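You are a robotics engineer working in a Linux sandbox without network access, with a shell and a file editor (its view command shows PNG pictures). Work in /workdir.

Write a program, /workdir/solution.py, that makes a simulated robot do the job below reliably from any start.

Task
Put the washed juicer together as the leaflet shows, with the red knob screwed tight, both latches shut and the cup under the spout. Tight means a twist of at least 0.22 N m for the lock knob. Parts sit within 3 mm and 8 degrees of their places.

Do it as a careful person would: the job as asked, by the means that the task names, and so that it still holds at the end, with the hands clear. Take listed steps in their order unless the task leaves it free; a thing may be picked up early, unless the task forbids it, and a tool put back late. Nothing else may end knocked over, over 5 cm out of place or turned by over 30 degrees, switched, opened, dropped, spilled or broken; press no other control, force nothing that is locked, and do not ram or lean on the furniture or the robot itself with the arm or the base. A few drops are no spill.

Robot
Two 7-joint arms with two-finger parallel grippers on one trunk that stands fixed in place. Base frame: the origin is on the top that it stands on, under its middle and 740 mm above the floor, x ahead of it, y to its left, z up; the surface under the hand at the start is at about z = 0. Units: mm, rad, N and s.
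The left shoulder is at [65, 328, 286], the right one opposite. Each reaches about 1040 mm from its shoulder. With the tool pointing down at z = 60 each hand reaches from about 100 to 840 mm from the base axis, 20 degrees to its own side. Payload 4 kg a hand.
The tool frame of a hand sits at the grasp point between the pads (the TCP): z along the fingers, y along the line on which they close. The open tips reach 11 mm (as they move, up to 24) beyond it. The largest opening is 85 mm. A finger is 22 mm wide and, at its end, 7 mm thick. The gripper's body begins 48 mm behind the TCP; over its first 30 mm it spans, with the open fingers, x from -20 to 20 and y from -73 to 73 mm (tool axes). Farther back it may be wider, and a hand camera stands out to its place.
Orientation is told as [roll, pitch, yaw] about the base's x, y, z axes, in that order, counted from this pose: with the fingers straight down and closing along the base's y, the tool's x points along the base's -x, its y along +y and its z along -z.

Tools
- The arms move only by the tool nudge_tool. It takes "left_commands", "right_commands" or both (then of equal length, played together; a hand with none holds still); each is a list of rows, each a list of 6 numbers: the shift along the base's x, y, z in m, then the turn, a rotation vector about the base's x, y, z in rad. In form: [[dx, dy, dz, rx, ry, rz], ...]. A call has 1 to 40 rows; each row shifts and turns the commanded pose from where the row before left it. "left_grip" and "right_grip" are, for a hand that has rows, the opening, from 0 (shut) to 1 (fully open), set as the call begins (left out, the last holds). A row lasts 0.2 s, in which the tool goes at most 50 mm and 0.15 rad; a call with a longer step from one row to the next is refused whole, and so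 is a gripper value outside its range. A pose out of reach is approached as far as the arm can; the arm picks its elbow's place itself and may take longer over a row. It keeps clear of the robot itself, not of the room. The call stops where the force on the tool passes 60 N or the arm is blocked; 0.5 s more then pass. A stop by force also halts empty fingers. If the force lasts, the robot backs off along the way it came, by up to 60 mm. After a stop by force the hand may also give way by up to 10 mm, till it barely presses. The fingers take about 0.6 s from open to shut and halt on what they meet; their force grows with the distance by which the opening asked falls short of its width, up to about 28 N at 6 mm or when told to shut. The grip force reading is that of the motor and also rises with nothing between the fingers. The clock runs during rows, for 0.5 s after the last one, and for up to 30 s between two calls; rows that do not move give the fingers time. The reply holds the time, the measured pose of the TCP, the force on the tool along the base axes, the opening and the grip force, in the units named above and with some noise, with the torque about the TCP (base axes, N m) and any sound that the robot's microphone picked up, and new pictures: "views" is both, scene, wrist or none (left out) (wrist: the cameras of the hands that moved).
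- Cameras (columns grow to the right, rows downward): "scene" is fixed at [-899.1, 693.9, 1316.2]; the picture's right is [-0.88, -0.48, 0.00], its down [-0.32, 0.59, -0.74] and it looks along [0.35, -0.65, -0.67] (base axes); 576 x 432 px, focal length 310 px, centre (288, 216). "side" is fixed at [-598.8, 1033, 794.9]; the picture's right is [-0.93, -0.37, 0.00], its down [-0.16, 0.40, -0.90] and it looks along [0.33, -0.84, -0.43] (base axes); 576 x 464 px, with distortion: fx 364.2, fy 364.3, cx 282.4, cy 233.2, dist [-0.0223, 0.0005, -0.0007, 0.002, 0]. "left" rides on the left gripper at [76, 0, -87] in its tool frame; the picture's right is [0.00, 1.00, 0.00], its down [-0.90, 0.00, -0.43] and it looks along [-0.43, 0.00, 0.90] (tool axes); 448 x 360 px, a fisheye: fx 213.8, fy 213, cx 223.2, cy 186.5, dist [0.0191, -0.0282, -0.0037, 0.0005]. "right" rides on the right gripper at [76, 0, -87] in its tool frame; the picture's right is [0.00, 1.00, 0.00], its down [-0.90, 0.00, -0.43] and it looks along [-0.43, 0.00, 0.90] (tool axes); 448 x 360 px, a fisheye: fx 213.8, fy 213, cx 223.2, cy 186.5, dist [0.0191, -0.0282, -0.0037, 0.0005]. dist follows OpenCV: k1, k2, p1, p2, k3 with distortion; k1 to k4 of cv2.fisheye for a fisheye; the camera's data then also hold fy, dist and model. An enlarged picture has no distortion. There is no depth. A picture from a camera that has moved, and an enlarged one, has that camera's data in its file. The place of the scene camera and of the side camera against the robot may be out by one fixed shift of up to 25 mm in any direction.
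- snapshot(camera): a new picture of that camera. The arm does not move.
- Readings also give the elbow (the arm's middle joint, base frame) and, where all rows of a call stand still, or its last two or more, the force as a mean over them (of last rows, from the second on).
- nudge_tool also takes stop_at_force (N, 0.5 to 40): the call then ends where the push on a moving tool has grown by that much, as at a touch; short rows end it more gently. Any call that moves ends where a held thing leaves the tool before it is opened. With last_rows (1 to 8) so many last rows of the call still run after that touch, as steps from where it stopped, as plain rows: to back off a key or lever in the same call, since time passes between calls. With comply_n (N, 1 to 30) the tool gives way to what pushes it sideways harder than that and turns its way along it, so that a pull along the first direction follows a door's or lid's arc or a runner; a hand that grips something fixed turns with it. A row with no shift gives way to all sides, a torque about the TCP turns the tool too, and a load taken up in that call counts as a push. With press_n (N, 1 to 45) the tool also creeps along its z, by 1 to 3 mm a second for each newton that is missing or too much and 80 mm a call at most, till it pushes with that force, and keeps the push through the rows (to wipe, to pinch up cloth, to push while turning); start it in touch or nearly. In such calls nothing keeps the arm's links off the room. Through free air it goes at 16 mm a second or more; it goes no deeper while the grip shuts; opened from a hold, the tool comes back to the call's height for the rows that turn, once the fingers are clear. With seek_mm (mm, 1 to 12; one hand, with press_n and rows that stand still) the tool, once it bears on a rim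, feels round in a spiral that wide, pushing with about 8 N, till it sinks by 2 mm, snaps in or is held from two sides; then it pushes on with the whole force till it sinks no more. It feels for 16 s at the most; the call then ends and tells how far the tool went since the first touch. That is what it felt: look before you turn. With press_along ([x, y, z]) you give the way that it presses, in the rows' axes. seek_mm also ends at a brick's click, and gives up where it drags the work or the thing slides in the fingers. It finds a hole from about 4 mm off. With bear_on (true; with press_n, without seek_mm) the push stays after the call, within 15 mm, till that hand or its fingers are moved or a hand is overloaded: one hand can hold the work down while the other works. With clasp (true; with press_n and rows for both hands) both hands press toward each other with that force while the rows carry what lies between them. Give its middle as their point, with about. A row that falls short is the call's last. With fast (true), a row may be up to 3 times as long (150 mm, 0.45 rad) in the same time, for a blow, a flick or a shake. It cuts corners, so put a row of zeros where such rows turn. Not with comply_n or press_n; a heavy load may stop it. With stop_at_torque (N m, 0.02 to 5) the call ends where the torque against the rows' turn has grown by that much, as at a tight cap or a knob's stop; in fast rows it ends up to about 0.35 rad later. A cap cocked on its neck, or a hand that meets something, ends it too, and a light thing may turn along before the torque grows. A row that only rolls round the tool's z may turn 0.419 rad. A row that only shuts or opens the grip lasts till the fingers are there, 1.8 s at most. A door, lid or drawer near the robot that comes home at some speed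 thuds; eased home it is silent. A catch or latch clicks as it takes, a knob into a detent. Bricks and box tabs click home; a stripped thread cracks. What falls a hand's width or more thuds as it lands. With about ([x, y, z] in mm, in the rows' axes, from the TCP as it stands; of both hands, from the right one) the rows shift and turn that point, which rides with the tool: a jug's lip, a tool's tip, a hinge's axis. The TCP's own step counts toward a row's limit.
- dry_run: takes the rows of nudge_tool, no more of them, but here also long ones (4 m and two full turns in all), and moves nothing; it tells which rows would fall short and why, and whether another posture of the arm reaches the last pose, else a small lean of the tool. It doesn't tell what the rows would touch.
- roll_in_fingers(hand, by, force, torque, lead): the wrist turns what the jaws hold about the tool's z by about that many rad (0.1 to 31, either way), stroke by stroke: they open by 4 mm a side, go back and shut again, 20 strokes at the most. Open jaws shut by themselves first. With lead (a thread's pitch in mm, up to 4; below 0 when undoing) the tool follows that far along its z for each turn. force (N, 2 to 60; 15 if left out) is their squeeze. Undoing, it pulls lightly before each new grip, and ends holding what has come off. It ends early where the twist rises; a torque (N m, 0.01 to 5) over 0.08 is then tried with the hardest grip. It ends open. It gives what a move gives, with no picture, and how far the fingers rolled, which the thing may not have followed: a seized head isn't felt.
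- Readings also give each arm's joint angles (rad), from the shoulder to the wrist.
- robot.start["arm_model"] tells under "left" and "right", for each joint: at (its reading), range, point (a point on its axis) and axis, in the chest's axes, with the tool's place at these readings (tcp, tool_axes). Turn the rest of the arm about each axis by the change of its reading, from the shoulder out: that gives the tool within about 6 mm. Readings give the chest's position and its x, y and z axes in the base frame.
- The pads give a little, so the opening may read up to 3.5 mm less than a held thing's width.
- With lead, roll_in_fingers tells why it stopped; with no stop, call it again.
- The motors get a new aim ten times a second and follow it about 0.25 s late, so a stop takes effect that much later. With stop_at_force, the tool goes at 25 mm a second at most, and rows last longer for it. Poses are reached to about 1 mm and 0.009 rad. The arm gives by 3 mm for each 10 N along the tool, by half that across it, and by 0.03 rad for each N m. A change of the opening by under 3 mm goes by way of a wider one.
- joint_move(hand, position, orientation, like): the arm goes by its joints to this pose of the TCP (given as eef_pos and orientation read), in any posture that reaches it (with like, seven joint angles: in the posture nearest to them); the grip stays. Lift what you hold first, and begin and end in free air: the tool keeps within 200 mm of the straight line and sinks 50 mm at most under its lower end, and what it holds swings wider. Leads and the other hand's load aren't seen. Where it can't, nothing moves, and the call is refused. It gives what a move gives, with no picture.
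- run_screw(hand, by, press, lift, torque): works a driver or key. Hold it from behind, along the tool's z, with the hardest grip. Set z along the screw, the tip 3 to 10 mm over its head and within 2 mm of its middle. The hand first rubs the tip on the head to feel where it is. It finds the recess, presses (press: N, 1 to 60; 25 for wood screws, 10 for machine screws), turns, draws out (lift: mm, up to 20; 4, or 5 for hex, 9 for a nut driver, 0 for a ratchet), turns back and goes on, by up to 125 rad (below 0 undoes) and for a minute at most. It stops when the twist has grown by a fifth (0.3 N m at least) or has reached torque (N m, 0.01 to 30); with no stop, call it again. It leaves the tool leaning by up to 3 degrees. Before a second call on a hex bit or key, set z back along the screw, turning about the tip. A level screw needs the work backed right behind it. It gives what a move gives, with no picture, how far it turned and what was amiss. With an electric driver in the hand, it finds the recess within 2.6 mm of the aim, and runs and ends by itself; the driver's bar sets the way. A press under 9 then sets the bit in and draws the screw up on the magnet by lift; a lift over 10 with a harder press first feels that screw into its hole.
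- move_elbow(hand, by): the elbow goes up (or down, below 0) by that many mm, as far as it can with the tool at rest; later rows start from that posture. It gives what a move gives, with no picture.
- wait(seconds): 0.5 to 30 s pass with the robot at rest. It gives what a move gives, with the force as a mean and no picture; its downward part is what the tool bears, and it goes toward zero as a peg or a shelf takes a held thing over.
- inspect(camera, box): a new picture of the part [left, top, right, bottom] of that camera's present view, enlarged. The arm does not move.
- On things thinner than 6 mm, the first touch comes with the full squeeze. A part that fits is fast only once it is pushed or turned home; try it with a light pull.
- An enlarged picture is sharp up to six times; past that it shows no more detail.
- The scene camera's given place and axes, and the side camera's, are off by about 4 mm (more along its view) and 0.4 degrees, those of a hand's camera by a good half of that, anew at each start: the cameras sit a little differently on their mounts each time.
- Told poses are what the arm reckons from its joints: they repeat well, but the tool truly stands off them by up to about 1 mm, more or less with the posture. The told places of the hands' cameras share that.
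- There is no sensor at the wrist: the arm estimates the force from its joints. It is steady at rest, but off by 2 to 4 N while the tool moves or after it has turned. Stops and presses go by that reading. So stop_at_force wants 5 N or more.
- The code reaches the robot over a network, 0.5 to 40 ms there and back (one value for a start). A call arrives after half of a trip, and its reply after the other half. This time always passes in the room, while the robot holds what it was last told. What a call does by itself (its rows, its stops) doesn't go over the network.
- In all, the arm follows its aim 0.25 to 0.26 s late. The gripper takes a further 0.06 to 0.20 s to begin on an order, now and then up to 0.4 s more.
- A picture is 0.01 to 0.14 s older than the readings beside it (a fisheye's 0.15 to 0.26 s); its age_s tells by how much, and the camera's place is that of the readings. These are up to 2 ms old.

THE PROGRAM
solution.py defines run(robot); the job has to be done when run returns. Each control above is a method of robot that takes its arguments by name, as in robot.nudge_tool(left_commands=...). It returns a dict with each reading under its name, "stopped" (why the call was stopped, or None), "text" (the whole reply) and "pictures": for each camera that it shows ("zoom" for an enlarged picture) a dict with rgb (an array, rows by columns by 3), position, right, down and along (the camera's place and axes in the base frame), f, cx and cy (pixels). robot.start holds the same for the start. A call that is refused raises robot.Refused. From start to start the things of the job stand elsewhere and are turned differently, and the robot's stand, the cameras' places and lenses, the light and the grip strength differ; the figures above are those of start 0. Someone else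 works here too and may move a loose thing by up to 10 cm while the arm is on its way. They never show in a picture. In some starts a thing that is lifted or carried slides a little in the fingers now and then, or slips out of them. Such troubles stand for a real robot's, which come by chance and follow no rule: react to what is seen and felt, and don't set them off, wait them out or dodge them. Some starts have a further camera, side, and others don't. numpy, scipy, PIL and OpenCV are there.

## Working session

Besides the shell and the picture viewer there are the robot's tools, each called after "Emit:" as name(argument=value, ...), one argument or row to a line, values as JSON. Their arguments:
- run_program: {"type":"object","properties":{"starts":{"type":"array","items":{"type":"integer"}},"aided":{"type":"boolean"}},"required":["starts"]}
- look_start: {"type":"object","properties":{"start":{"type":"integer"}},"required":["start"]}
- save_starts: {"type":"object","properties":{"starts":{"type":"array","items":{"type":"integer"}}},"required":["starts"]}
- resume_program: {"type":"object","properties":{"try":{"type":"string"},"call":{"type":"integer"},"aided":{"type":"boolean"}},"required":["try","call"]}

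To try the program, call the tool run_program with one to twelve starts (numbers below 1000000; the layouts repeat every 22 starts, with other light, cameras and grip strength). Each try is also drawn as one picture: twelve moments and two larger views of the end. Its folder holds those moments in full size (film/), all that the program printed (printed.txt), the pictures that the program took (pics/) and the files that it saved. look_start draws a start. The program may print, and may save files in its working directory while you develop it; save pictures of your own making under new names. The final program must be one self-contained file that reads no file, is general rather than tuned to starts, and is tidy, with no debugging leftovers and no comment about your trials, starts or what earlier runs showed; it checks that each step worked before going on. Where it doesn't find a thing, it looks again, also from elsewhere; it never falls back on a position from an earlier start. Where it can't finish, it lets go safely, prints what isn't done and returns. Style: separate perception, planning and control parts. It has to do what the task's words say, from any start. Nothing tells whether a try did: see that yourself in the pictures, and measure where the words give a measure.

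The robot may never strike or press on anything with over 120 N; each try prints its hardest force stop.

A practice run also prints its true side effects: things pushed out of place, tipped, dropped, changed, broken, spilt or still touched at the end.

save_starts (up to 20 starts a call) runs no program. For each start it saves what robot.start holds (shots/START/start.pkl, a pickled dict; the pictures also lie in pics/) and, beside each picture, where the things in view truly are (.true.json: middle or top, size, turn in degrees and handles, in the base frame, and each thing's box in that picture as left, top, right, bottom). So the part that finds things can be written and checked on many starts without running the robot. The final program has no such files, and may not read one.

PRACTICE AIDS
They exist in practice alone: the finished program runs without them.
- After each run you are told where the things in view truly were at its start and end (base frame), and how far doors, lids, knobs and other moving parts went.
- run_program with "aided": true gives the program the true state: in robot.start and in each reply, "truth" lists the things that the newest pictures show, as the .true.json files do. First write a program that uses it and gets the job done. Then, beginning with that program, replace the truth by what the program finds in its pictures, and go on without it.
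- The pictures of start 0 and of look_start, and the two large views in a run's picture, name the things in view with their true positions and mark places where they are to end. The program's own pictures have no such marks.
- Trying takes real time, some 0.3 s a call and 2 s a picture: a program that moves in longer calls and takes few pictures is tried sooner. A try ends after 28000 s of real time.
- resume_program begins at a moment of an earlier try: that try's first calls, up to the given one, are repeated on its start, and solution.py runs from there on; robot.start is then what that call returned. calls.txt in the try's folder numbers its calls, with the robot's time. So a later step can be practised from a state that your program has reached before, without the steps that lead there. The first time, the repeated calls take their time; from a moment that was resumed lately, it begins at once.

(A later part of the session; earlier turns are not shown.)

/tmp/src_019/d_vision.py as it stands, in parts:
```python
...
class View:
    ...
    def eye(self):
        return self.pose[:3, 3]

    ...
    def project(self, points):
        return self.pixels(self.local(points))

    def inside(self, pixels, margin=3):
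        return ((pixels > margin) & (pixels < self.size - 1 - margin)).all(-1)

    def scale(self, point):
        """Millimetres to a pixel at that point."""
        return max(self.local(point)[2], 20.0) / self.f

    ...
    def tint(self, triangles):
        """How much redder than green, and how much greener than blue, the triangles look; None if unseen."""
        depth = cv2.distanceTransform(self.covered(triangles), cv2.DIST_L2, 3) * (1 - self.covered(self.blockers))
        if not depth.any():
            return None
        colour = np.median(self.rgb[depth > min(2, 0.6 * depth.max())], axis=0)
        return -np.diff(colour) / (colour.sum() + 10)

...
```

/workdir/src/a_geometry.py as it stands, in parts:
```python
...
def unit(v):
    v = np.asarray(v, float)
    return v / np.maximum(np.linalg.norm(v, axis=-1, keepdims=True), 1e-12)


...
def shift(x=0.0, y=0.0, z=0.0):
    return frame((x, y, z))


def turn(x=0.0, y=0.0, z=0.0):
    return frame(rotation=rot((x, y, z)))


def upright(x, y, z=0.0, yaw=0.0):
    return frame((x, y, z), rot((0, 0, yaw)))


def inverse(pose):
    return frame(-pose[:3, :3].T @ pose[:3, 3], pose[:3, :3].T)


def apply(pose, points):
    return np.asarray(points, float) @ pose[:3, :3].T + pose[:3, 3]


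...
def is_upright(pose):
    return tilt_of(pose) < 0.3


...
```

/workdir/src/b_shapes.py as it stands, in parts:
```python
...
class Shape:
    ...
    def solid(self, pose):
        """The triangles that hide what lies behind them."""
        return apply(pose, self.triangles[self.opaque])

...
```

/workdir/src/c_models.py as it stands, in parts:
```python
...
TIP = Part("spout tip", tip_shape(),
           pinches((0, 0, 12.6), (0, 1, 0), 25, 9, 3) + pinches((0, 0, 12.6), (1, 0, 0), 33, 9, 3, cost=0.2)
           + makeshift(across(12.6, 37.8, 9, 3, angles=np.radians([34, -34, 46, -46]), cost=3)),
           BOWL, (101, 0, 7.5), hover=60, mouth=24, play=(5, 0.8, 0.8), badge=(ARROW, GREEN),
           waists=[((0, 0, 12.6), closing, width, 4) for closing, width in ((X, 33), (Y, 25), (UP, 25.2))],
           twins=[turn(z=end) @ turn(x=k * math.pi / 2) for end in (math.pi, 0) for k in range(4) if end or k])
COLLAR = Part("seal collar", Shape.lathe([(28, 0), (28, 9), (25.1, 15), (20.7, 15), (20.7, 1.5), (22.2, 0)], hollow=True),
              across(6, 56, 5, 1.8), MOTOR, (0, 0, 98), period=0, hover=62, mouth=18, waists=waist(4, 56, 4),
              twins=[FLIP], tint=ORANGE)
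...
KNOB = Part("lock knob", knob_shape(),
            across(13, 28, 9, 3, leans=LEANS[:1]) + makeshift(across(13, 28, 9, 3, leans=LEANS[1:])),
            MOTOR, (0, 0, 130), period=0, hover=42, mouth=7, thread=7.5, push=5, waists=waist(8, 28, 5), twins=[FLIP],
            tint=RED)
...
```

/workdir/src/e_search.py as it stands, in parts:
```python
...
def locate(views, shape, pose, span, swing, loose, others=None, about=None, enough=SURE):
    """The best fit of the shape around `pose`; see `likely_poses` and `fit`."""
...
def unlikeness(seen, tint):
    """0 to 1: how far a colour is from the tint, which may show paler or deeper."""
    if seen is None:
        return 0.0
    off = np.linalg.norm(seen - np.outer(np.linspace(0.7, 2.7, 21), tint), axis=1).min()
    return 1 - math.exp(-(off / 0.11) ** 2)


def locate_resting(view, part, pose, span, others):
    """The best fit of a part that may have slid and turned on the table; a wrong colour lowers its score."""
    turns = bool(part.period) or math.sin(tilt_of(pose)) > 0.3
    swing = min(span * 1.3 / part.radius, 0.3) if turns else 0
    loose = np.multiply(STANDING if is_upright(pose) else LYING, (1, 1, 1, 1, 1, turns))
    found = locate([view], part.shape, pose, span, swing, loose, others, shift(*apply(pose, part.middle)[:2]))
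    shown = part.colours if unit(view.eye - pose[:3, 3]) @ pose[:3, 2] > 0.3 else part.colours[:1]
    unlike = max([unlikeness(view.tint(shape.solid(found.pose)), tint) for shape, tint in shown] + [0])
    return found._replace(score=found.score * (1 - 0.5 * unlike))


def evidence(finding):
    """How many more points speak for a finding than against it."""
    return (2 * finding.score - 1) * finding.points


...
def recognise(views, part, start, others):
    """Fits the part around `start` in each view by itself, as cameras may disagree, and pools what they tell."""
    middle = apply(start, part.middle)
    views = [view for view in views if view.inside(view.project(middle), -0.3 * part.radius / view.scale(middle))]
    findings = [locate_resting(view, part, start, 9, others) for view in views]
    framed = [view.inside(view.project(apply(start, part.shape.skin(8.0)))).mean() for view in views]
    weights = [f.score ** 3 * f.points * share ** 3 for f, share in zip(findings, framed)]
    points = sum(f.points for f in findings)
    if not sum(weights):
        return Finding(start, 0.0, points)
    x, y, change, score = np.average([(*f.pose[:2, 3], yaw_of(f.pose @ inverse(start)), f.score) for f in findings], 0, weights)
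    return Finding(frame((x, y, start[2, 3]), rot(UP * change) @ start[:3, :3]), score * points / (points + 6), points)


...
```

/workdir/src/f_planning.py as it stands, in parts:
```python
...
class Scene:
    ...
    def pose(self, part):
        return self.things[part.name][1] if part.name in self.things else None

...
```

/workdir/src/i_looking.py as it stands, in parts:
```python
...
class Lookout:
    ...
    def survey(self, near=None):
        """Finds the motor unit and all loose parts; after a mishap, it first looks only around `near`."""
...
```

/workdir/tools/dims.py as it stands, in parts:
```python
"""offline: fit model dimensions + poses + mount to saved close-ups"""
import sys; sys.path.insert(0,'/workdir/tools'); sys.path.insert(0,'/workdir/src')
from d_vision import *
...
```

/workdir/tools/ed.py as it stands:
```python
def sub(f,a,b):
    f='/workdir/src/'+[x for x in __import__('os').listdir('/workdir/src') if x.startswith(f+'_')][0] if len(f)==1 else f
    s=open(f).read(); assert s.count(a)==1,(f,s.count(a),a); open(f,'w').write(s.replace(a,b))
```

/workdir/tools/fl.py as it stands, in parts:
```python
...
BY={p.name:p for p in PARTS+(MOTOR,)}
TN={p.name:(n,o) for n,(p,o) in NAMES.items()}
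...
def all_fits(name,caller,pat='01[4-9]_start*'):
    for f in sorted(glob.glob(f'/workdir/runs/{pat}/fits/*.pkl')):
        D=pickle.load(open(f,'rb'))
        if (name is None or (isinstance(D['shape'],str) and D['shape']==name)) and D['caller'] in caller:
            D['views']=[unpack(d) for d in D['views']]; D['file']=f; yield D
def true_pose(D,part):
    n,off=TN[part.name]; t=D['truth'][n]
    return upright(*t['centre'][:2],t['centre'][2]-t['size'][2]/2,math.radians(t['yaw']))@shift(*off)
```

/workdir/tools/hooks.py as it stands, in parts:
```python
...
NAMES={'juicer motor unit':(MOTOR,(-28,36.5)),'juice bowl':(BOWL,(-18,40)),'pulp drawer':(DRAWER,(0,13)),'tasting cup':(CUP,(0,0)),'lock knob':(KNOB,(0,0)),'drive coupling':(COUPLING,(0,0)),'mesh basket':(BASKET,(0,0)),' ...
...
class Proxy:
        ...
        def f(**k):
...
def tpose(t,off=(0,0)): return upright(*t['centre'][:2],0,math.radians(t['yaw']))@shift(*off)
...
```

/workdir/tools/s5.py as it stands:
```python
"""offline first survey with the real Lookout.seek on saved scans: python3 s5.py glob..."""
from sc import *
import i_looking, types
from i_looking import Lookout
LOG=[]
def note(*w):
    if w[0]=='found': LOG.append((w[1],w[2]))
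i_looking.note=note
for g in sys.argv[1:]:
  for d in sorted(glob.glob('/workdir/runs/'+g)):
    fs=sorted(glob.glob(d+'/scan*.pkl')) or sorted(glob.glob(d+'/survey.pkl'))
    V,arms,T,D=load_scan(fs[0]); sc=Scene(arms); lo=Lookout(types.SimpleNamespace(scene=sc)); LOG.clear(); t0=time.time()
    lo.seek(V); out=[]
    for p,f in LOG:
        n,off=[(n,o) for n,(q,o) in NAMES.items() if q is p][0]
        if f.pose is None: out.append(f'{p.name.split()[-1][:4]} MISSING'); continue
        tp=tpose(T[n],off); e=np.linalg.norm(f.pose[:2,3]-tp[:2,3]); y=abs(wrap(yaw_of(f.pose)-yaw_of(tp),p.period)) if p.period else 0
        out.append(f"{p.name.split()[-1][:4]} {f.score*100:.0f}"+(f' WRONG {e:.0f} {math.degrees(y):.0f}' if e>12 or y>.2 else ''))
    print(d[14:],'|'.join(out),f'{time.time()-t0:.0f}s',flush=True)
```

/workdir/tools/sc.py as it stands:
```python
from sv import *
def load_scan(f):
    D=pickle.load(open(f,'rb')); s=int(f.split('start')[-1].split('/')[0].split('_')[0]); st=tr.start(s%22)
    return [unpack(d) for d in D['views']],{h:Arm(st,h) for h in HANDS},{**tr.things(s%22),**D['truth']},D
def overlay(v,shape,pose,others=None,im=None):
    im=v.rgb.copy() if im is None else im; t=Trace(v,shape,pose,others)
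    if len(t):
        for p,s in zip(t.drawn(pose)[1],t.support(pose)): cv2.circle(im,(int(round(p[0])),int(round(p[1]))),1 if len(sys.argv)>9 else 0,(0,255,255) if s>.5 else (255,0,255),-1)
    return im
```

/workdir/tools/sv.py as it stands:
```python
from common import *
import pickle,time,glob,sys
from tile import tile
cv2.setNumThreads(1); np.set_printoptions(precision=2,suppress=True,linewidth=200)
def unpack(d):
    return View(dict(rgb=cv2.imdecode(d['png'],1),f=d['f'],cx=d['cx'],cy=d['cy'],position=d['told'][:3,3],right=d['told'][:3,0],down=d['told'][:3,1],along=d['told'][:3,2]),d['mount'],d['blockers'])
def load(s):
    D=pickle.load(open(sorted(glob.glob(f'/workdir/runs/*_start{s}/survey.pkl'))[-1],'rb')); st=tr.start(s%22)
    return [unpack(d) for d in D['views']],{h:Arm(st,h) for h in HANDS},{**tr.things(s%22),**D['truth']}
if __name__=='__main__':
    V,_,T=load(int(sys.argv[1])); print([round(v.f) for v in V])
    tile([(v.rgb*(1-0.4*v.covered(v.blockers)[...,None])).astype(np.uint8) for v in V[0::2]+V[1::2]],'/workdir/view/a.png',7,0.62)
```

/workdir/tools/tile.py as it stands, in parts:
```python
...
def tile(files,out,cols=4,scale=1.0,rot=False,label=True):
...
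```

```bash
cd /workdir && cat tools/fl.py && cat > /tmp/e1.py <<'EOF'
import sys; sys.path.insert(0,'/workdir/tools')
from ed import sub
sub('e','''    """The best fit of a part that may have slid and turned on the table; a wrong colour lowers its score."""
''','''    """The best fit of a part that may have slid and turned on the table."""
''')
sub('e','''    found = locate([view], part.shape, pose, span, swing, loose, others, shift(*apply(pose, part.middle)[:2]))
    shown = part.colours if unit(view.eye - pose[:3, 3]) @ pose[:3, 2] > 0.3 else part.colours[:1]
    unlike = max([unlikeness(view.tint(shape.solid(found.pose)), tint) for shape, tint in shown] + [0])
    return found._replace(score=found.score * (1 - 0.5 * unlike))


def evidence(finding):
    """How many more points speak for a finding than against it."""
    return (2 * finding.score - 1) * finding.points
''','''    return locate([view], part.shape, pose, span, swing, loose, others, shift(*apply(pose, part.middle)[:2]))


def tinted(view, part, found):
    """The finding, with a lower score if its colour is wrong."""
    shown = part.colours if unit(view.eye - found.pose[:3, 3]) @ found.pose[:3, 2] > 0.3 else part.colours[:1]
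    unlike = max([unlikeness(view.tint(shape.solid(found.pose)), tint) for shape, tint in shown] + [0])
    return found._replace(score=found.score * (1 - 0.5 * unlike))


def evidence(found):
    """How many more points speak for a finding than against it; in doubt, a part is taken to stand upright."""
    return (2 * found.score - 1 + 0.15 * is_upright(found.pose)) * found.points
''')
sub('e','findings = [locate_resting(view, part, start, 9, others) for view in views]','findings = [tinted(view, part, locate_resting(view, part, start, 9, others)) for view in views]')
EOF
python3 /tmp/e1.py && cat > tools/t5.py <<'EOF'
from fl import *
def show(tag,v,part,pose,span,others):
    F=[locate_resting(v,part,pose@t,span,others) for t in part.twins]
    E=np.array([evidence(f) for f in F]); k=1+E[1:].argmax()
    print(tag,part.name[-4:],f'true s{F[0].score:.2f} n{F[0].points} ev{E[0]:.0f} | k{k} s{F[k].score:.2f} n{F[k].points} ev{E[k]:.0f}'+('  <<<<' if E[k]>E[0] else ''),flush=True)
for name,d,q in pickle.load(open('/tmp/under_all.pkl','rb')):
    if len(BY[name].twins)>1:
        v=unpack(d); part=BY[name]; flip=turn(x=math.pi)@inverse(q) if unit(v.eye-q[:3,3])@q[:3,2]<-.3 else None
        if flip is None: continue
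        v.told=flip@v.told; v.blockers=apply(flip,v.blockers); show('under',v,part,flip@q,6,None)
for part in (KNOB,COLLAR,TIP):
  for D in list(all_fits(part.name,('locate',),'023_start*'))[::1 if part is KNOB else 3]:
    if D['loose'] is None or D['loose'][0]!=5 or D['truth'][TN[part.name][0]]['centre'][2]>30: continue
    show(D['file'][18:]+f" {D['span']}",D['views'][0],part,true_pose(D,part),D['span'],D['others'])
EOF
cd tools && export OMP_NUM_THREADS=1 OPENBLAS_NUM_THREADS=1 && timeout 500 python3 t5.py | cut -c1-150
```

```text
from sv import *
import glob
BY={p.name:p for p in PARTS+(MOTOR,)}
TN={p.name:(n,o) for n,(p,o) in NAMES.items()}
def load_fit(f):
    D=pickle.load(open(f,'rb')); D['views']=[unpack(d) for d in D['views']]; D['file']=f; return D
def all_fits(name,caller,pat='01[4-9]_start*'):
    for f in sorted(glob.glob(f'/workdir/runs/{pat}/fits/*.pkl')):
        D=pickle.load(open(f,'rb'))
        if (name is None or (isinstance(D['shape'],str) and D['shape']==name)) and D['caller'] in caller:
            D['views']=[unpack(d) for d in D['views']]; D['file']=f; yield D
def true_pose(D,part):
    n,off=TN[part.name]; t=D['truth'][n]
    return upright(*t['centre'][:2],t['centre'][2]-t['size'][2]/2,math.radians(t['yaw']))@shift(*off)
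under knob true s0.66 n703 ev222 | k1 s0.52 n623 ev117
under knob true s0.75 n542 ev276 | k1 s0.51 n486 ev84
under llar true s0.83 n748 ev488 | k1 s0.46 n730 ev54
under llar true s0.89 n663 ev515 | k1 s0.47 n558 ev47
under  tip true s0.79 n373 ev216 | k6 s0.65 n387 ev175
under  tip true s0.56 n428 ev54 | k4 s0.72 n273 ev122  <<<<
start66/fits/058.pkl 14 knob true s0.82 n382 ev302 | k1 s0.80 n423 ev250
start66/fits/059.pkl 6 knob true s0.81 n467 ev359 | k1 s0.77 n514 ev275
start66/fits/062.pkl 8 knob true s0.80 n470 ev351 | k1 s0.74 n521 ev252
start66/fits/063.pkl 14 knob true s0.91 n461 ev446 | k1 s0.77 n513 ev274
start66/fits/064.pkl 6 knob true s0.72 n603 ev358 | k1 s0.65 n670 ev197
start68/fits/066.pkl 14 knob true s0.94 n391 ev402 | k1 s0.83 n435 ev283
start68/fits/067.pkl 6 knob true s0.80 n499 ev376 | k1 s0.71 n554 ev234
start70/fits/059.pkl 14 knob true s0.80 n354 ev263 | k1 s0.79 n375 ev214
start70/fits/060.pkl 14 knob true s0.80 n354 ev263 | k1 s0.79 n375 ev214
start70/fits/061.pkl 6 knob true s0.85 n448 ev377 | k1 s0.80 n471 ev287
start70/fits/062.pkl 6 knob true s0.85 n448 ev377 | k1 s0.80 n471 ev287
start70/fits/063.pkl 14 knob true s0.79 n359 ev263 | k1 s0.80 n381 ev226
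start70/fits/064.pkl 14 knob true s0.79 n359 ev263 | k1 s0.80 n381 ev226
start70/fits/065.pkl 6 knob true s0.84 n456 ev380 | k1 s0.80 n481 ev289
start70/fits/066.pkl 6 knob true s0.84 n456 ev380 | k1 s0.80 n481 ev289
start70/fits/069.pkl 8 knob true s0.77 n411 ev283 | k1 s0.75 n445 ev219
start70/fits/070.pkl 8 knob true s0.77 n411 ev283 | k1 s0.75 n445 ev219
start70/fits/071.pkl 14 knob true s0.94 n386 ev395 | k1 s0.83 n429 ev280
start70/fits/072.pkl 14 knob true s0.94 n386 ev395 | k1 s0.83 n429 ev280
start70/fits/073.pkl 6 knob true s0.79 n497 ev358 | k1 s0.70 n552 ev218
start70/fits/074.pkl 6 knob true s0.79 n497 ev358 | k1 s0.70 n552 ev218
start72/fits/064.pkl 14 knob true s0.78 n363 ev257 | k1 s0.77 n397 ev216
start72/fits/065.pkl 6 knob true s0.77 n501 ev344 | k1 s0.77 n535 ev290
start72/fits/068.pkl 8 knob true s0.77 n496 ev341 | k1 s0.69 n548 ev203
start72/fits/069.pkl 14 knob true s0.93 n421 ev425 | k1 s0.77 n468 ev257
start72/fits/070.pkl 6 knob true s0.79 n534 ev388 | k1 s0.67 n594 ev196
start73/fits/054.pkl 14 knob true s0.82 n380 ev300 | k1 s0.77 n420 ev228
start73/fits/055.pkl 6 knob true s0.77 n459 ev317 | k1 s0.76 n502 ev265
start73/fits/058.pkl 8 knob true s0.84 n467 ev390 | k1 s0.77 n518 ev282
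start73/fits/059.pkl 14 knob true s0.90 n454 ev430 | k1 s0.76 n506 ev265
start73/fits/060.pkl 6 knob true s0.68 n609 ev315 | k1 s0.63 n675 ev170
start75/fits/053.pkl 14 knob true s0.88 n381 ev345 | k1 s0.82 n421 ev271
start75/fits/054.pkl 6 knob true s0.79 n457 ev335 | k1 s0.76 n498 ev256
start75/fits/057.pkl 8 knob true s0.86 n466 ev403 | k1 s0.75 n517 ev259
start75/fits/058.pkl 14 knob true s0.94 n418 ev435 | k1 s0.80 n466 ev283
start75/fits/059.pkl 6 knob true s0.77 n537 ev367 | k1 s0.71 n596 ev250
start77/fits/056.pkl 14 knob true s0.94 n414 ev429 | k1 s0.81 n460 ev284
start77/fits/057.pkl 6 knob true s0.78 n535 ev379 | k1 s0.73 n594 ev269
start78/fits/056.pkl 14 knob true s0.80 n390 ev292 | k1 s0.71 n434 ev180
start78/fits/057.pkl 6 knob true s0.72 n499 ev299 | k1 s0.64 n554 ev151
start78/fits/060.pkl 8 knob true s0.72 n468 ev276 | k1 s0.68 n522 ev187
start78/fits/061.pkl 14 knob true s0.96 n392 ev423 | k1 s0.86 n436 ev317
start78/fits/062.pkl 6 knob true s0.86 n509 ev441 | k1 s0.73 n565 ev258
start82/fits/108.pkl 14 knob true s0.84 n399 ev332 | k1 s0.82 n440 ev282
start82/fits/109.pkl 6 knob true s0.72 n483 ev283 | k1 s0.72 n526 ev229
start82/fits/112.pkl 8 knob true s0.85 n493 ev420 | k1 s0.73 n546 ev251
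start82/fits/113.pkl 14 knob true s0.96 n396 ev421 | k1 s0.83 n440 ev286
start82/fits/114.pkl 6 knob true s0.82 n502 ev398 | k1 s0.69 n557 ev212
start85/fits/056.pkl 14 knob true s0.92 n391 ev390 | k1 s0.81 n435 ev266
start85/fits/057.pkl 6 knob true s0.80 n506 ev379 | k1 s0.71 n565 ev234
start66/fits/037.pkl 14 llar true s0.96 n570 ev605 | k1 s0.31 n701 ev-273
start68/fits/046.pkl 6 llar true s0.97 n515 ev565 | k1 s0.42 n651 ev-98
start72/fits/043.pkl 14 llar true s0.98 n471 ev525 | k1 s0.33 n584 ev-198
start73/fits/034.pkl 6 llar true s0.98 n550 ev614 | k1 s0.46 n676 ev-57
start77/fits/035.pkl 14 llar true s0.96 n520 ev551 | k1 s0.38 n609 ev-150
start78/fits/034.pkl 6 llar true s0.98 n525 ev583 | k1 s0.42 n664 ev-107
start85/fits/035.pkl 14 llar true s0.96 n607 ev650 | k1 s0.40 n665 ev-126
start66/fits/028.pkl 14  tip true s0.86 n321 ev282 | k7 s0.83 n258 ev170
start66/fits/031.pkl 6  tip true s0.86 n414 ev362 | k4 s0.87 n257 ev191
start68/fits/038.pkl 6  tip true s0.92 n317 ev312 | k7 s0.94 n252 ev223
start70/fits/030.pkl 14  tip true s0.86 n315 ev273 | k7 s0.83 n255 ev168
start72/fits/034.pkl 14  tip true s0.96 n253 ev268 | k4 s0.86 n255 ev183
start72/fits/037.pkl 6  tip true s0.95 n323 ev336 | k7 s0.95 n251 ev223
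start73/fits/026.pkl 6  tip true s0.90 n408 ev386 | k5 s0.80 n329 ev199
start75/fits/024.pkl 14  tip true s0.87 n255 ev228 | k7 s0.84 n196 ev135
start77/fits/026.pkl 14  tip true s0.99 n258 ev292 | k5 s1.00 n196 ev195
start77/fits/029.pkl 6  tip true s0.99 n332 ev374 | k5 s0.99 n252 ev249
start78/fits/026.pkl 6  tip true s0.87 n405 ev362 | k6 s0.76 n392 ev203
start82/fits/030.pkl 14  tip true s0.95 n134 ev140 | k6 s0.83 n112 ev75
start82/fits/034.pkl 14  tip true s0.89 n323 ev301 | k7 s0.89 n257 ev200
start82/fits/037.pkl 14  tip true s0.89 n323 ev301 | k7 s0.89 n257 ev200
start82/fits/040.pkl 6  tip true s0.88 n431 ev389 | k7 s0.84 n341 ev235
start82/fits/043.pkl 6  tip true s0.88 n431 ev389 | k7 s0.84 n341 ev235
start82/fits/046.pkl 6  tip true s0.88 n431 ev389 | k7 s0.84 n341 ev235
start82/fits/051.pkl 8  tip true s0.94 n396 ev408 | k7 s0.95 n314 ev285
start82/fits/054.pkl 8  tip true s0.94 n396 ev408 | k7 s0.95 n314 ev285
start82/fits/057.pkl 8  tip true s0.94 n396 ev408 | k7 s0.95 n314 ev285
start82/fits/060.pkl 14  tip true s0.96 n318 ev337 | k5 s0.94 n256 ev226
start82/fits/063.pkl 14  tip true s0.96 n318 ev337 | k5 s0.94 n256 ev226
start82/fits/066.pkl 6  tip true s0.92 n414 ev413 | k6 s0.79 n400 ev228
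start82/fits/069.pkl 6  tip true s0.92 n414 ev413 | k6 s0.79 n400 ev228
start82/fits/072.pkl 6  tip true s0.92 n414 ev413 | k6 s0.79 n400 ev228
start85/fits/026.pkl 14  tip true s0.95 n258 ev270 | k7 s0.95 n196 ev177
```

```bash
cd /workdir && cat > /tmp/e2.py <<'EOF'
import sys; sys.path.insert(0,'/workdir/tools')
from ed import sub
sub('i','''        starts = [pose @ twin for twin in part.twins if part in self.upset or is_upright(pose @ twin)]
        findings = [locate_resting(view, part, start, span, others) for start in starts]
        note("twins", [round(f.score, 2) for f in findings]) if len(findings) > 1 else None
        best = np.argmax([found.score + 0.03 * (k == 0) for k, found in enumerate(findings)])
        pose, found = starts[best], findings[best]
''','''        starts = [pose] + [pose @ twin for twin in part.twins if part in self.upset or is_upright(pose @ twin)]
        findings = [locate_resting(view, part, start, span, others) for start in starts]
        note("twins", [round(evidence(f)) for f in findings]) if len(findings) > 1 else None
        best = np.argmax([evidence(found) for found in findings])
        pose, found = starts[best], tinted(view, part, findings[best])
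''')
sub('c','for twin in (np.eye(4), *twins)]','for twin in twins]')
sub('i','''        best = max(findings, key=lambda found: found.score)
''','''        best = max(findings, key=lambda found: found.score + 0.04 * (found.pose is not None and is_upright(found.pose)))
''')
EOF
python3 /tmp/e2.py && grep -n "twins" src/*.py | cut -c1-160; cd tools && export OMP_NUM_THREADS=1 OPENBLAS_NUM_THREADS=1 && timeout 560 python3 s5.py '015_start*' | cut -c1-200
```

```text
src/c_models.py:125:    twins: turns about its middle after which it looks nearly the same
src/c_models.py:131:                 thread=0.0, play=(0.8, 0.8, 5), push=12.0, squeeze=FULL_OPENING, waists=(), twins=(), key=None,
src/c_models.py:143:        self.twins = [shift(*self.middle) @ twin @ shift(*-self.middle) for twin in twins]
src/c_models.py:241:           twins=[turn(z=end) @ turn(x=k * math.pi / 2) for end in (math.pi, 0) for k in range(4) if end or k])
src/c_models.py:244:              twins=[FLIP], tint=ORANGE)
src/c_models.py:254:            MOTOR, (0, 0, 130), period=0, hover=42, mouth=7, thread=7.5, push=5, waists=waist(8, 28, 5), twins=[FLIP],
src/i_looking.py:171:        starts = [pose] + [pose @ twin for twin in part.twins if part in self.upset or is_upright(pose @ twin)]
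src/i_looking.py:173:        note("twins", [round(evidence(f)) for f in findings]) if len(findings) > 1 else None
015_start22 unit 84|bowl 80|dish 73|bask 70|cove 71|draw 67|coll 73|cup 71|push 85|knob 78|coup 65|tip 54 25s
015_start23 unit 73|bowl 74|dish 78|bask 78|cove 75|draw 69|coll 86|cup 84|push 75|knob 71|coup 72|tip 79 20s
015_start25 unit 82|bowl 85|dish 82|bask 83|cove 77|draw 71|coll 88|cup 73|push 80|knob 78|coup 73|tip 54 20s
015_start30 unit 89|bowl 88|dish 60|bask 71 WRONG 2 18|cove 69|draw 71|coll 83|cup 83|push 74|knob 81|coup 65|tip 72 24s
015_start32 unit 82|bowl 77|dish 74|bask 82|cove 64|draw 67|coll 84|cup 91|push 78|knob 83|coup 69|tip 73 22s
015_start33 unit 85|bowl 71|dish 76|bask 84|cove 74|draw 73|coll 80|cup 81|push 80|knob 79|coup 73|tip 55 21s
015_start35 unit 83|bowl 76|dish 76|bask 82|cove 75|draw 65|coll 85|cup 80|push 81|knob 74|coup 72|tip MISSING 22s
015_start36 unit 87|bowl 82|dish 76|bask 70 WRONG 4 27|cove 59|draw 67|coll 87|cup 74|push 79|knob 80|coup 74|tip 74 21s
015_start40 unit 91|bowl 83|dish 68|bask 88|cove 76|draw 68|coll 85|cup 76|push 83|knob 73|coup 76|tip 69 24s
015_start43 unit 80|bowl 81|dish 74|bask 77|cove 65|draw 62|coll 86|cup 77|push 73|knob 79|coup 78|tip 78 20s
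```

```bash
cd /workdir/tools && cat s5.py sv.py; grep -h "found spout tip" ../runs/023_start*/log.txt | cut -c1-150
```

```text
"""offline first survey with the real Lookout.seek on saved scans: python3 s5.py glob..."""
from sc import *
import i_looking, types
from i_looking import Lookout
LOG=[]
def note(*w):
    if w[0]=='found': LOG.append((w[1],w[2]))
i_looking.note=note
for g in sys.argv[1:]:
  for d in sorted(glob.glob('/workdir/runs/'+g)):
    fs=sorted(glob.glob(d+'/scan*.pkl')) or sorted(glob.glob(d+'/survey.pkl'))
    V,arms,T,D=load_scan(fs[0]); sc=Scene(arms); lo=Lookout(types.SimpleNamespace(scene=sc)); LOG.clear(); t0=time.time()
    lo.seek(V); out=[]
    for p,f in LOG:
        n,off=[(n,o) for n,(q,o) in NAMES.items() if q is p][0]
        if f.pose is None: out.append(f'{p.name.split()[-1][:4]} MISSING'); continue
        tp=tpose(T[n],off); e=np.linalg.norm(f.pose[:2,3]-tp[:2,3]); y=abs(wrap(yaw_of(f.pose)-yaw_of(tp),p.period)) if p.period else 0
        out.append(f"{p.name.split()[-1][:4]} {f.score*100:.0f}"+(f' WRONG {e:.0f} {math.degrees(y):.0f}' if e>12 or y>.2 else ''))
    print(d[14:],'|'.join(out),f'{time.time()-t0:.0f}s',flush=True)
from common import *
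import pickle,time,glob,sys
from tile import tile
cv2.setNumThreads(1); np.set_printoptions(precision=2,suppress=True,linewidth=200)
def unpack(d):
    return View(dict(rgb=cv2.imdecode(d['png'],1),f=d['f'],cx=d['cx'],cy=d['cy'],position=d['told'][:3,3],right=d['told'][:3,0],down=d['told'][:3,1],along=d['told'][:3,2]),d['mount'],d['blockers'])
def load(s):
    D=pickle.load(open(sorted(glob.glob(f'/workdir/runs/*_start{s}/survey.pkl'))[-1],'rb')); st=tr.start(s%22)
    return [unpack(d) for d in D['views']],{h:Arm(st,h) for h in HANDS},{**tr.things(s%22),**D['truth']}
if __name__=='__main__':
    V,_,T=load(int(sys.argv[1])); print([round(v.f) for v in V])
    tile([(v.rgb*(1-0.4*v.covered(v.blockers)[...,None])).astype(np.uint8) for v in V[0::2]+V[1::2]],'/workdir/view/a.png',7,0.62)
[37 t60 c34] found spout tip #0 at[123.  116.1   0. ] s0.66 n73 err[ 1.  -2.9 -0.5] yaw1.6 tilt0.0/0 age0 0.000
[37 t48 c32] found spout tip #0 at[285.91 -88.26   0.  ] s0.85 n110 err[ 0.91 -0.26 -0.5 ] yaw4.0 tilt0.0/0 age0 0.000
[37 t55 c29] found spout tip #0 at[288.73  29.45   0.  ] s0.85 n136 err[-0.27 -1.55 -0.5 ] yaw-0.2 tilt0.0/0 age0 0.000
[37 t48 c29] found spout tip #0 at[ 530.25 -294.91    0.  ] s0.80 n52 err[ 1.25 -0.91 -0.5 ] yaw0.6 tilt0.0/0 age0 0.000
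[36 t53 c33] found spout tip #0 at[ 195.72 -100.3     0.  ] s0.59 n68 err[ 0.72 -1.3  -0.5 ] yaw0.6 tilt0.0/0 age0 0.000
[37 t54 c31] found spout tip #0 at[207.01 126.57   0.  ] s0.70 n69 err[-2.99 -1.43 -0.5 ] yaw-0.2 tilt0.0/0 age0 0.000
[37 t54 c33] found spout tip #0 at[111.37  92.63   0.  ] s0.57 n76 err[-2.63 -1.37 -0.5 ] yaw-1.0 tilt0.0/0 age0 0.000
[36 t53 c31] found spout tip #0 at[269.81 137.52   0.  ] s0.88 n81 err[-2.19  1.52 -0.5 ] yaw1.3 tilt0.0/0 age0 0.000
[37 t48 c32] found spout tip #0 at[ 87.03 -35.56   0.  ] s0.63 n46 err[18.03 35.44 -0.5 ] yaw31.7 tilt0.0/0 age0 0.000
[149 t252 c67] found spout tip - 0.000
[149 t252 c69] found spout tip - 1.571
[149 t252 c71] found spout tip - 3.142
[149 t252 c73] found spout tip - 1.571
[149 t252 c75] found spout tip - 1.571
[149 t252 c78] found spout tip - 1.571
[185 t310 c84] found spout tip #30 at[ 67.47 -73.41   0.  ] s0.59 n152 err[-1.53 -2.41 -0.5 ] yaw-2.0 tilt0.0/0 age0 0.000
[185 t310 c87] found spout tip - 1.571
[185 t310 c90] found spout tip - 3.142
[185 t310 c93] found spout tip - 1.571
[185 t310 c96] found spout tip - 1.571
[185 t310 c99] found spout tip - 1.571
[37 t48 c31] found spout tip #0 at[ 65.37 114.53   0.  ] s0.77 n73 err[-1.63 -0.47 -0.5 ] yaw0.1 tilt0.0/0 age0 0.000
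```

```bash
cd /workdir && cat src/d_vision.py
```

```text
from c_models import *

# ======================================================================================
# Perception, part 1: pictures, and fitting a shape's edges to them
# ======================================================================================

FAINT_EDGE = 0.07


def camera_pose(picture):
    axes = np.column_stack([picture["right"], picture["down"], picture["along"]])
    u, _, vt = np.linalg.svd(axes)
    return frame(picture["position"], u @ vt)


class View:
    """An enlarged picture, which has no distortion, with the place of its camera."""

    def __init__(self, picture, mount=None, blockers=None):
        self.rgb = np.asarray(picture["rgb"])
        self.f, self.centre = float(picture["f"]), np.array([picture["cx"], picture["cy"]], float)
        self.told = camera_pose(picture)
        self.mount = np.eye(4) if mount is None else mount
        self.blockers = np.zeros((0, 3, 3)) if blockers is None else blockers
        self.size = np.array(self.rgb.shape[1::-1])

    @property
    @functools.lru_cache(maxsize=6)
    def tone(self):
        return cv2.GaussianBlur(np.sqrt(self.rgb.astype(np.float32) + 8), (0, 0), 0.7)

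    @property
    def pose(self):
        return self.told @ self.mount

    @property
    def eye(self):
        return self.pose[:3, 3]

    def local(self, points):
        return apply(inverse(self.pose), points)

    def pixels(self, local):
        return self.f * local[..., :2] / np.maximum(local[..., 2:], 1e-3) + self.centre

    def project(self, points):
        return self.pixels(self.local(points))

    def inside(self, pixels, margin=3):
        return ((pixels > margin) & (pixels < self.size - 1 - margin)).all(-1)

    def scale(self, point):
        """Millimetres to a pixel at that point."""
        return max(self.local(point)[2], 20.0) / self.f

    def hidden(self, points, triangles, slack=0.8):
        """Which points lie behind any of the triangles or behind the hand."""
        faces = self.local(np.concatenate([triangles, self.blockers]))
        faces = faces[(faces[..., 2] > 1).all(1)]
        local = self.local(points)
        out = np.zeros(len(points), bool)
        if not len(faces) or not len(points):
            return out
        corner, spot = self.pixels(faces), self.pixels(local)
        side = np.roll(corner, -1, 1) - corner
        area = side[:, 0, 0] * side[:, 1, 1] - side[:, 0, 1] * side[:, 1, 0]
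        low, high = corner.min(1), corner.max(1)
        keep = (area < -1e-6) & (low < spot.max(0)).all(1) & (high > spot.min(0)).all(1)
        corner, side, area, low, high, faces = (a[keep] for a in (corner, side, area, low, high, faces))
        x, y = spot[:, :1], spot[:, 1:]
        p, t = np.nonzero((x >= low[:, 0]) & (x <= high[:, 0]) & (y >= low[:, 1]) & (y <= high[:, 1]))
        offset = spot[p, None] - corner[t]
        share = (side[t, :, 0] * offset[..., 1] - side[t, :, 1] * offset[..., 0]) / area[t, None]
        depth = 1 / np.maximum((share / faces[t][:, [2, 0, 1], 2]).sum(1), 1e-9)
        out[p[(share >= 0).all(1) & (depth < local[p, 2] - slack)]] = True
        return out

    def covered(self, triangles):
        """1 for each pixel that any of the triangles covers, else 0."""
        faces = self.local(triangles)
        corners = self.pixels(faces[(faces[..., 2] > 5).all(1)])
        corners = corners[(corners.max(1) > 0).all(1) & (corners.min(1) < self.size).all(1)]
        mask = np.zeros(self.size[::-1], np.uint8)
        for corner in np.round(corners).astype(np.int32):
            cv2.fillConvexPoly(mask, corner, 1)
        return mask

    def tint(self, triangles):
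        """How much redder than green, and how much greener than blue, the triangles look; None if unseen."""
        depth = cv2.distanceTransform(self.covered(triangles), cv2.DIST_L2, 3) * (1 - self.covered(self.blockers))
        if not depth.any():
            return None
        colour = np.median(self.rgb[depth > min(2, 0.6 * depth.max())], axis=0)
        return -np.diff(colour) / (colour.sum() + 10)

    @functools.lru_cache(maxsize=14)
    def field(self, blur):
        """Edge direction as a doubled angle, with a length of 1 on a clear edge and 0 on a plain face."""
        if blur:
            return cv2.GaussianBlur(self.field(0), (0, 0), blur) * math.sqrt(1 + blur * blur / 2.5)
        gx, gy = (cv2.Sobel(self.tone, cv2.CV_32F, *order, scale=1 / 8) for order in ((1, 0), (0, 1)))
        xx, yy, xy = (gx * gx).mean(2), (gy * gy).mean(2), (gx * gy).mean(2)
        return np.dstack([xx - yy, 2 * xy]) / (xx + yy + FAINT_EDGE ** 2)[..., None]


def lookup(image, pixels):
    """The image at fractional pixels, zero outside it."""
    flat = np.ascontiguousarray(pixels.reshape(-1, 2), np.float32)
    flat = np.concatenate([flat, np.zeros((-len(flat) % 1024 or 1024, 2), np.float32)]).reshape(-1, 1024, 2)
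    values = cv2.remap(image, flat, None, cv2.INTER_LINEAR)
    return values.reshape(-1, *image.shape[2:])[:pixels.size // 2].reshape(pixels.shape[:-1] + image.shape[2:])


class Trace:
    """Points on those edges of a shape that one view should show, in the shape's own frame."""

    def __init__(self, view, shape, pose, others=None, step=4.0, most=700):
        self.view = view
        index = shape.outline(apply(inverse(pose), view.eye))
        local = view.local(apply(pose, shape.edges[index]))
        ahead = (local[..., 2] > 5).all(1)
        index, ends = index[ahead], view.pixels(local[ahead])
        length = np.linalg.norm(ends[:, 1] - ends[:, 0], axis=1)
        total = np.r_[0, np.cumsum(length)]
        at = np.arange(0.5, total[-1], step)
        which = np.searchsorted(total, at) - 1
        edge, share = index[which], (at - total[which]) / length[which]
        along = shape.edges[edge, 1] - shape.edges[edge, 0]
        points = shape.edges[edge, 0] + share[:, None] * along
        keep = np.flatnonzero(view.inside(view.project(apply(pose, points))))
        keep = keep[::len(keep) // (2 * most) + 1]
        self.framed = len(keep)
        solid = shape.solid(pose)
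        keep = keep[~view.hidden(apply(pose, points[keep]), solid if others is None else np.concatenate([solid, others]))]
        self.edge, self.share = edge[keep], share[keep]
        self.points, self.along = points[keep], unit(along[keep])

    def __len__(self):
        return len(self.points)

    def drawn(self, poses):
        """Camera coordinates, pixels and edge normals of the points, for one pose or many."""
        relative = inverse(self.view.pose) @ poses
        turned = np.swapaxes(relative[..., :3, :3], -1, -2)
        local, along = self.points @ turned + relative[..., None, :3, 3], self.along @ turned
        tangent = unit(along[..., :2] * local[..., 2:] - local[..., :2] * along[..., 2:])
        return local, self.view.pixels(local), tangent[..., ::-1] * (1, -1)

    def response(self, poses, blur=0):
        """How well the picture bears out each point: 1 on an edge that runs its way."""
        _, pixels, normal = self.drawn(poses)
        field = lookup(self.view.field(blur), pixels)
        x, y = normal[..., 0], normal[..., 1]
        return field[..., 0] * (x * x - y * y) + field[..., 1] * 2 * x * y

    def measure(self, pose, reach):
        """For each point: how far off the picture's edge lies along its normal, and how plain it is."""
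        local, pixels, normal = self.drawn(pose)
        count = int(math.ceil(reach)) + 2
        steps = np.arange(-count, count + 1)
        sideways = np.array([-1.5, 0, 1.5])[:, None, None] * (normal[:, ::-1] * (1, -1))[:, None, None]
        line = pixels[:, None, None] + steps[:, None] * normal[:, None, None] + sideways
        profile = lookup(self.view.tone, np.clip(line, 0, self.view.size - 1)).mean(1)
        slope = np.sqrt(((profile[:, 2:] - profile[:, :-2]) ** 2).mean(2)) / 2
        before, here, after = slope[:, :-2], slope[:, 1:-1], slope[:, 2:]
        where = steps[2:-2] + 0.5 * (before - after) / np.minimum(before - 2 * here + after, -1e-6)
        plain = here ** 2 / (here ** 2 + 0.06 ** 2)
        merit = ((here >= before) & (here > after)) * plain * here ** 0.3 * np.exp(-1.2 * np.minimum((where / reach) ** 2, 9))
        best = (np.arange(len(self)), merit.argmax(1))
        found = merit[best] > 1e-3
        return local, normal, np.where(found, where[best], 0), plain[best] * found

    def support(self, pose, within=1.3):
        """For each point, 0 to 1: whether an edge of its direction lies right there."""
        _, _, offset, plain = self.measure(pose, 2.0)
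        return (np.abs(offset) < within) * np.clip(self.response(pose) * 2, 0, 1) * (plain > 0.15)


def twist(vector):
    return frame(vector[:3], rot(vector[3:]))


def fit(views, shape, pose, loose, others=None, reaches=(5, 3, 2, 1.5), about=None, mount_loose=None, step=4.0):
    """Moves `pose` till the shape's edges lie on those of the views.

    `loose` tells how far the pose may be out, as three shifts and three turns in the frame `about`.
    With `mount_loose` the camera's seat on the hand, which the views share, is corrected as well.
    """
    about = pose if about is None else about
    held = inverse(about) @ pose
    spread = np.maximum(np.r_[loose, np.zeros(6) if mount_loose is None else mount_loose], 1e-6)
    state, mount = np.zeros(12), views[0].mount.copy()
    for reach in reaches:
        traces = [t for t in (Trace(v, shape, pose, others, step) for v in views) if len(t)]
        if not traces:
            break
        for _ in range(2):
            rows, offsets, weights = [], [], []
            base = about @ twist(state[:6])
            for trace in traces:
                local, normal, offset, plain = trace.measure(pose, reach)
                depth = local[:, 2:]
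                pull = trace.view.f / depth * np.hstack([normal, -(normal * local[:, :2] / depth).sum(1, keepdims=True)])
                own = pull @ (inverse(trace.view.pose) @ base)[:3, :3]
                rows.append(np.hstack([own, np.cross(apply(held, trace.points), own), -pull, -np.cross(local, pull)]))
                offsets.append(offset)
                weights.append(plain)
            rows, offsets, weights = np.vstack(rows) * spread, np.concatenate(offsets), np.concatenate(weights)
            change = np.zeros(12)
            for width in (reach, reach * 0.6, reach * 0.4):
                weight = weights / (1 + ((offsets - rows @ change) / width) ** 2) ** 2 * 0.5
                change = np.linalg.solve((rows.T * weight) @ rows + np.eye(12), (rows.T * weight) @ offsets - state / spread)
            state += change * spread
            pose = about @ twist(state[:6]) @ held
            if mount_loose is not None:
                views[0].mount[:] = mount @ twist(state[6:])
    return pose


def agreement(views, shape, pose, others=None):
    """The share of the shape's visible edges that the views bear out, and how many points tell so."""
    traces = [t for t in (Trace(v, shape, pose, others) for v in views) if len(t)]
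    votes = np.concatenate([t.support(pose) for t in traces] + [np.zeros(0)])
    return (float(votes.mean()) if len(votes) else 0.0), len(votes)
```

```bash
cd /workdir/tools && cat > t6.py <<'EOF'
"""tip in the first survey at its true pose: raw score and colour per view"""
from sc import *
ims=[]
for g in sys.argv[1:]:
  for d in sorted(glob.glob('/workdir/runs/'+g)):
    fs=sorted(glob.glob(d+'/scan*.pkl')) or sorted(glob.glob(d+'/survey.pkl'))
    V,arms,T,D=load_scan(fs[0]); p=tpose(T['spout tip']); mid=apply(p,TIP.middle); out=[]
    others=np.concatenate([q.shape.solid(tpose(T[n],o)) for n,(q,o) in NAMES.items() if q is not TIP and n in T])
    for v in V:
        if not v.inside(v.project(mid),-0.3*TIP.radius/v.scale(mid)): continue
        f=locate_resting(v,TIP,p,9,others)
        if not f.points: continue
        ti=[v.tint(s.solid(f.pose)) for s,t in TIP.colours]; un=[unlikeness(a,t) for a,(s,t) in zip(ti,TIP.colours)]
        out.append(f'{f.score:.2f} n{f.points} u{un[0]:.1f},{un[1]:.1f} {ti[1]}')
        if max(un)>.4:
            c=v.project(mid).astype(int); im=np.pad(v.rgb,((40,40),(40,40),(0,0)))[c[1]+10:c[1]+70,c[0]+10:c[0]+70]; ims.append(cv2.resize(im,None,fx=3,fy=3,interpolation=cv2.INTER_NEAREST))
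    print(d[14:],p[:2,3].round(),f'=>{recognise(V,TIP,p,others).score:.2f}',' | '.join(out),flush=True)
tile(ims[:40],'/workdir/view/a.png',8,1)
EOF
export OMP_NUM_THREADS=1 OPENBLAS_NUM_THREADS=1 && timeout 560 python3 t6.py '015_start*' '023_start*' | cut -c1-260
```

```text
015_start22 [122. 119.] =>0.60 0.79 n50 u0.0,0.6 [-0.03  0.01] | 0.72 n31 u0.0,0.0 [-0.09  0.09]
015_start23 [172. -44.] =>0.76 0.89 n36 u0.0,0.1 [-0.12  0.12] | 1.00 n9 u0.0,0.0 None
015_start25 [119.  36.] =>0.56 0.81 n59 u0.0,0.5 [-0.03  0.02] | 0.76 n41 u0.0,0.5 [-0.04  0.03]
015_start30 [277. -22.] =>0.69 0.94 n18 u0.0,0.7 [0.01 0.02] | 0.76 n42 u0.0,0.0 [-0.11  0.17] | 0.75 n20 u0.0,0.0 [-0.17  0.24]
015_start32 [ 161. -378.] =>0.70 0.59 n51 u0.0,0.0 [-0.12  0.19] | 0.86 n33 u0.0,0.0 [-0.1   0.18]
015_start33 [114.  94.] =>0.55 0.79 n54 u0.0,0.4 [-0.02  0.05] | 0.54 n39 u0.0,0.7 [0.01 0.03]
015_start35 [ 217. -193.] =>0.71 0.73 n46 u0.0,0.0 [-0.15  0.2 ] | 0.79 n39 u0.0,0.0 [-0.12  0.15]
015_start36 [248.  71.] =>0.74 0.73 n44 u0.0,0.0 [-0.18  0.25] | 0.86 n32 u0.0,0.0 [-0.16  0.23]
015_start40 [105.  85.] =>0.67 0.89 n46 u0.0,0.4 [-0.02  0.04] | 0.73 n40 u0.0,0.0 [-0.09  0.13]
015_start43 [ 177. -321.] =>0.78 0.87 n37 u0.0,0.0 [-0.16  0.21] | 0.83 n30 u0.0,0.0 [-0.14  0.18]
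023_start66 [122. 119.] =>0.65 0.79 n51 u0.0,0.6 [-0.01  0.03] | 0.78 n32 u0.0,0.0 [-0.1   0.14]
023_start68 [285. -88.] =>0.86 0.98 n44 u0.0,0.0 [-0.18  0.22] | 0.95 n31 u0.0,0.0 [-0.19  0.24] | 0.71 n36 u0.0,0.0 [-0.2   0.27] | 0.69 n29 u0.0,0.0 [-0.17  0.24]
023_start70 [289.  31.] =>0.82 0.75 n58 u0.0,0.0 [-0.17  0.24] | 0.68 n32 u0.0,0.0 [-0.08  0.14] | 0.94 n32 u0.0,0.0 [-0.16  0.24] | 0.94 n26 u0.0,0.0 [-0.15  0.23]
023_start72 [ 529. -294.] =>0.77 0.87 n47 u0.0,0.0 [-0.18  0.21] | 0.71 n19 u0.0,0.1 [-0.18  0.2 ]
023_start73 [195. -99.] =>0.62 0.70 n47 u0.0,0.0 [-0.13  0.18] | 0.62 n36 u0.0,0.1 [-0.16  0.16]
023_start75 [210. 128.] =>0.62 0.62 n45 u0.0,0.7 [0.02 0.02] | 0.73 n38 u0.0,0.0 [-0.13  0.22]
023_start77 [114.  94.] =>0.53 0.80 n54 u0.0,0.5 [-0.03  0.03] | 0.59 n39 u0.2,0.7 [-0.    0.01]
023_start78 [272. 136.] =>0.89 0.96 n46 u0.0,0.0 [-0.19  0.24] | 0.96 n30 u0.0,0.0 [-0.17  0.23] | 1.00 n9 u0.0,0.0 [-0.18  0.23]
023_start82 [ 69. -71.] =>0.77 0.79 n39 u0.0,0.0 [-0.09  0.13] | 0.89 n30 u0.0,0.0 [-0.14  0.18]
023_start85 [ 67. 115.] =>0.76 0.84 n53 u0.0,0.0 [-0.1   0.12] | 0.77 n39 u0.0,0.0 [-0.14  0.19]
```

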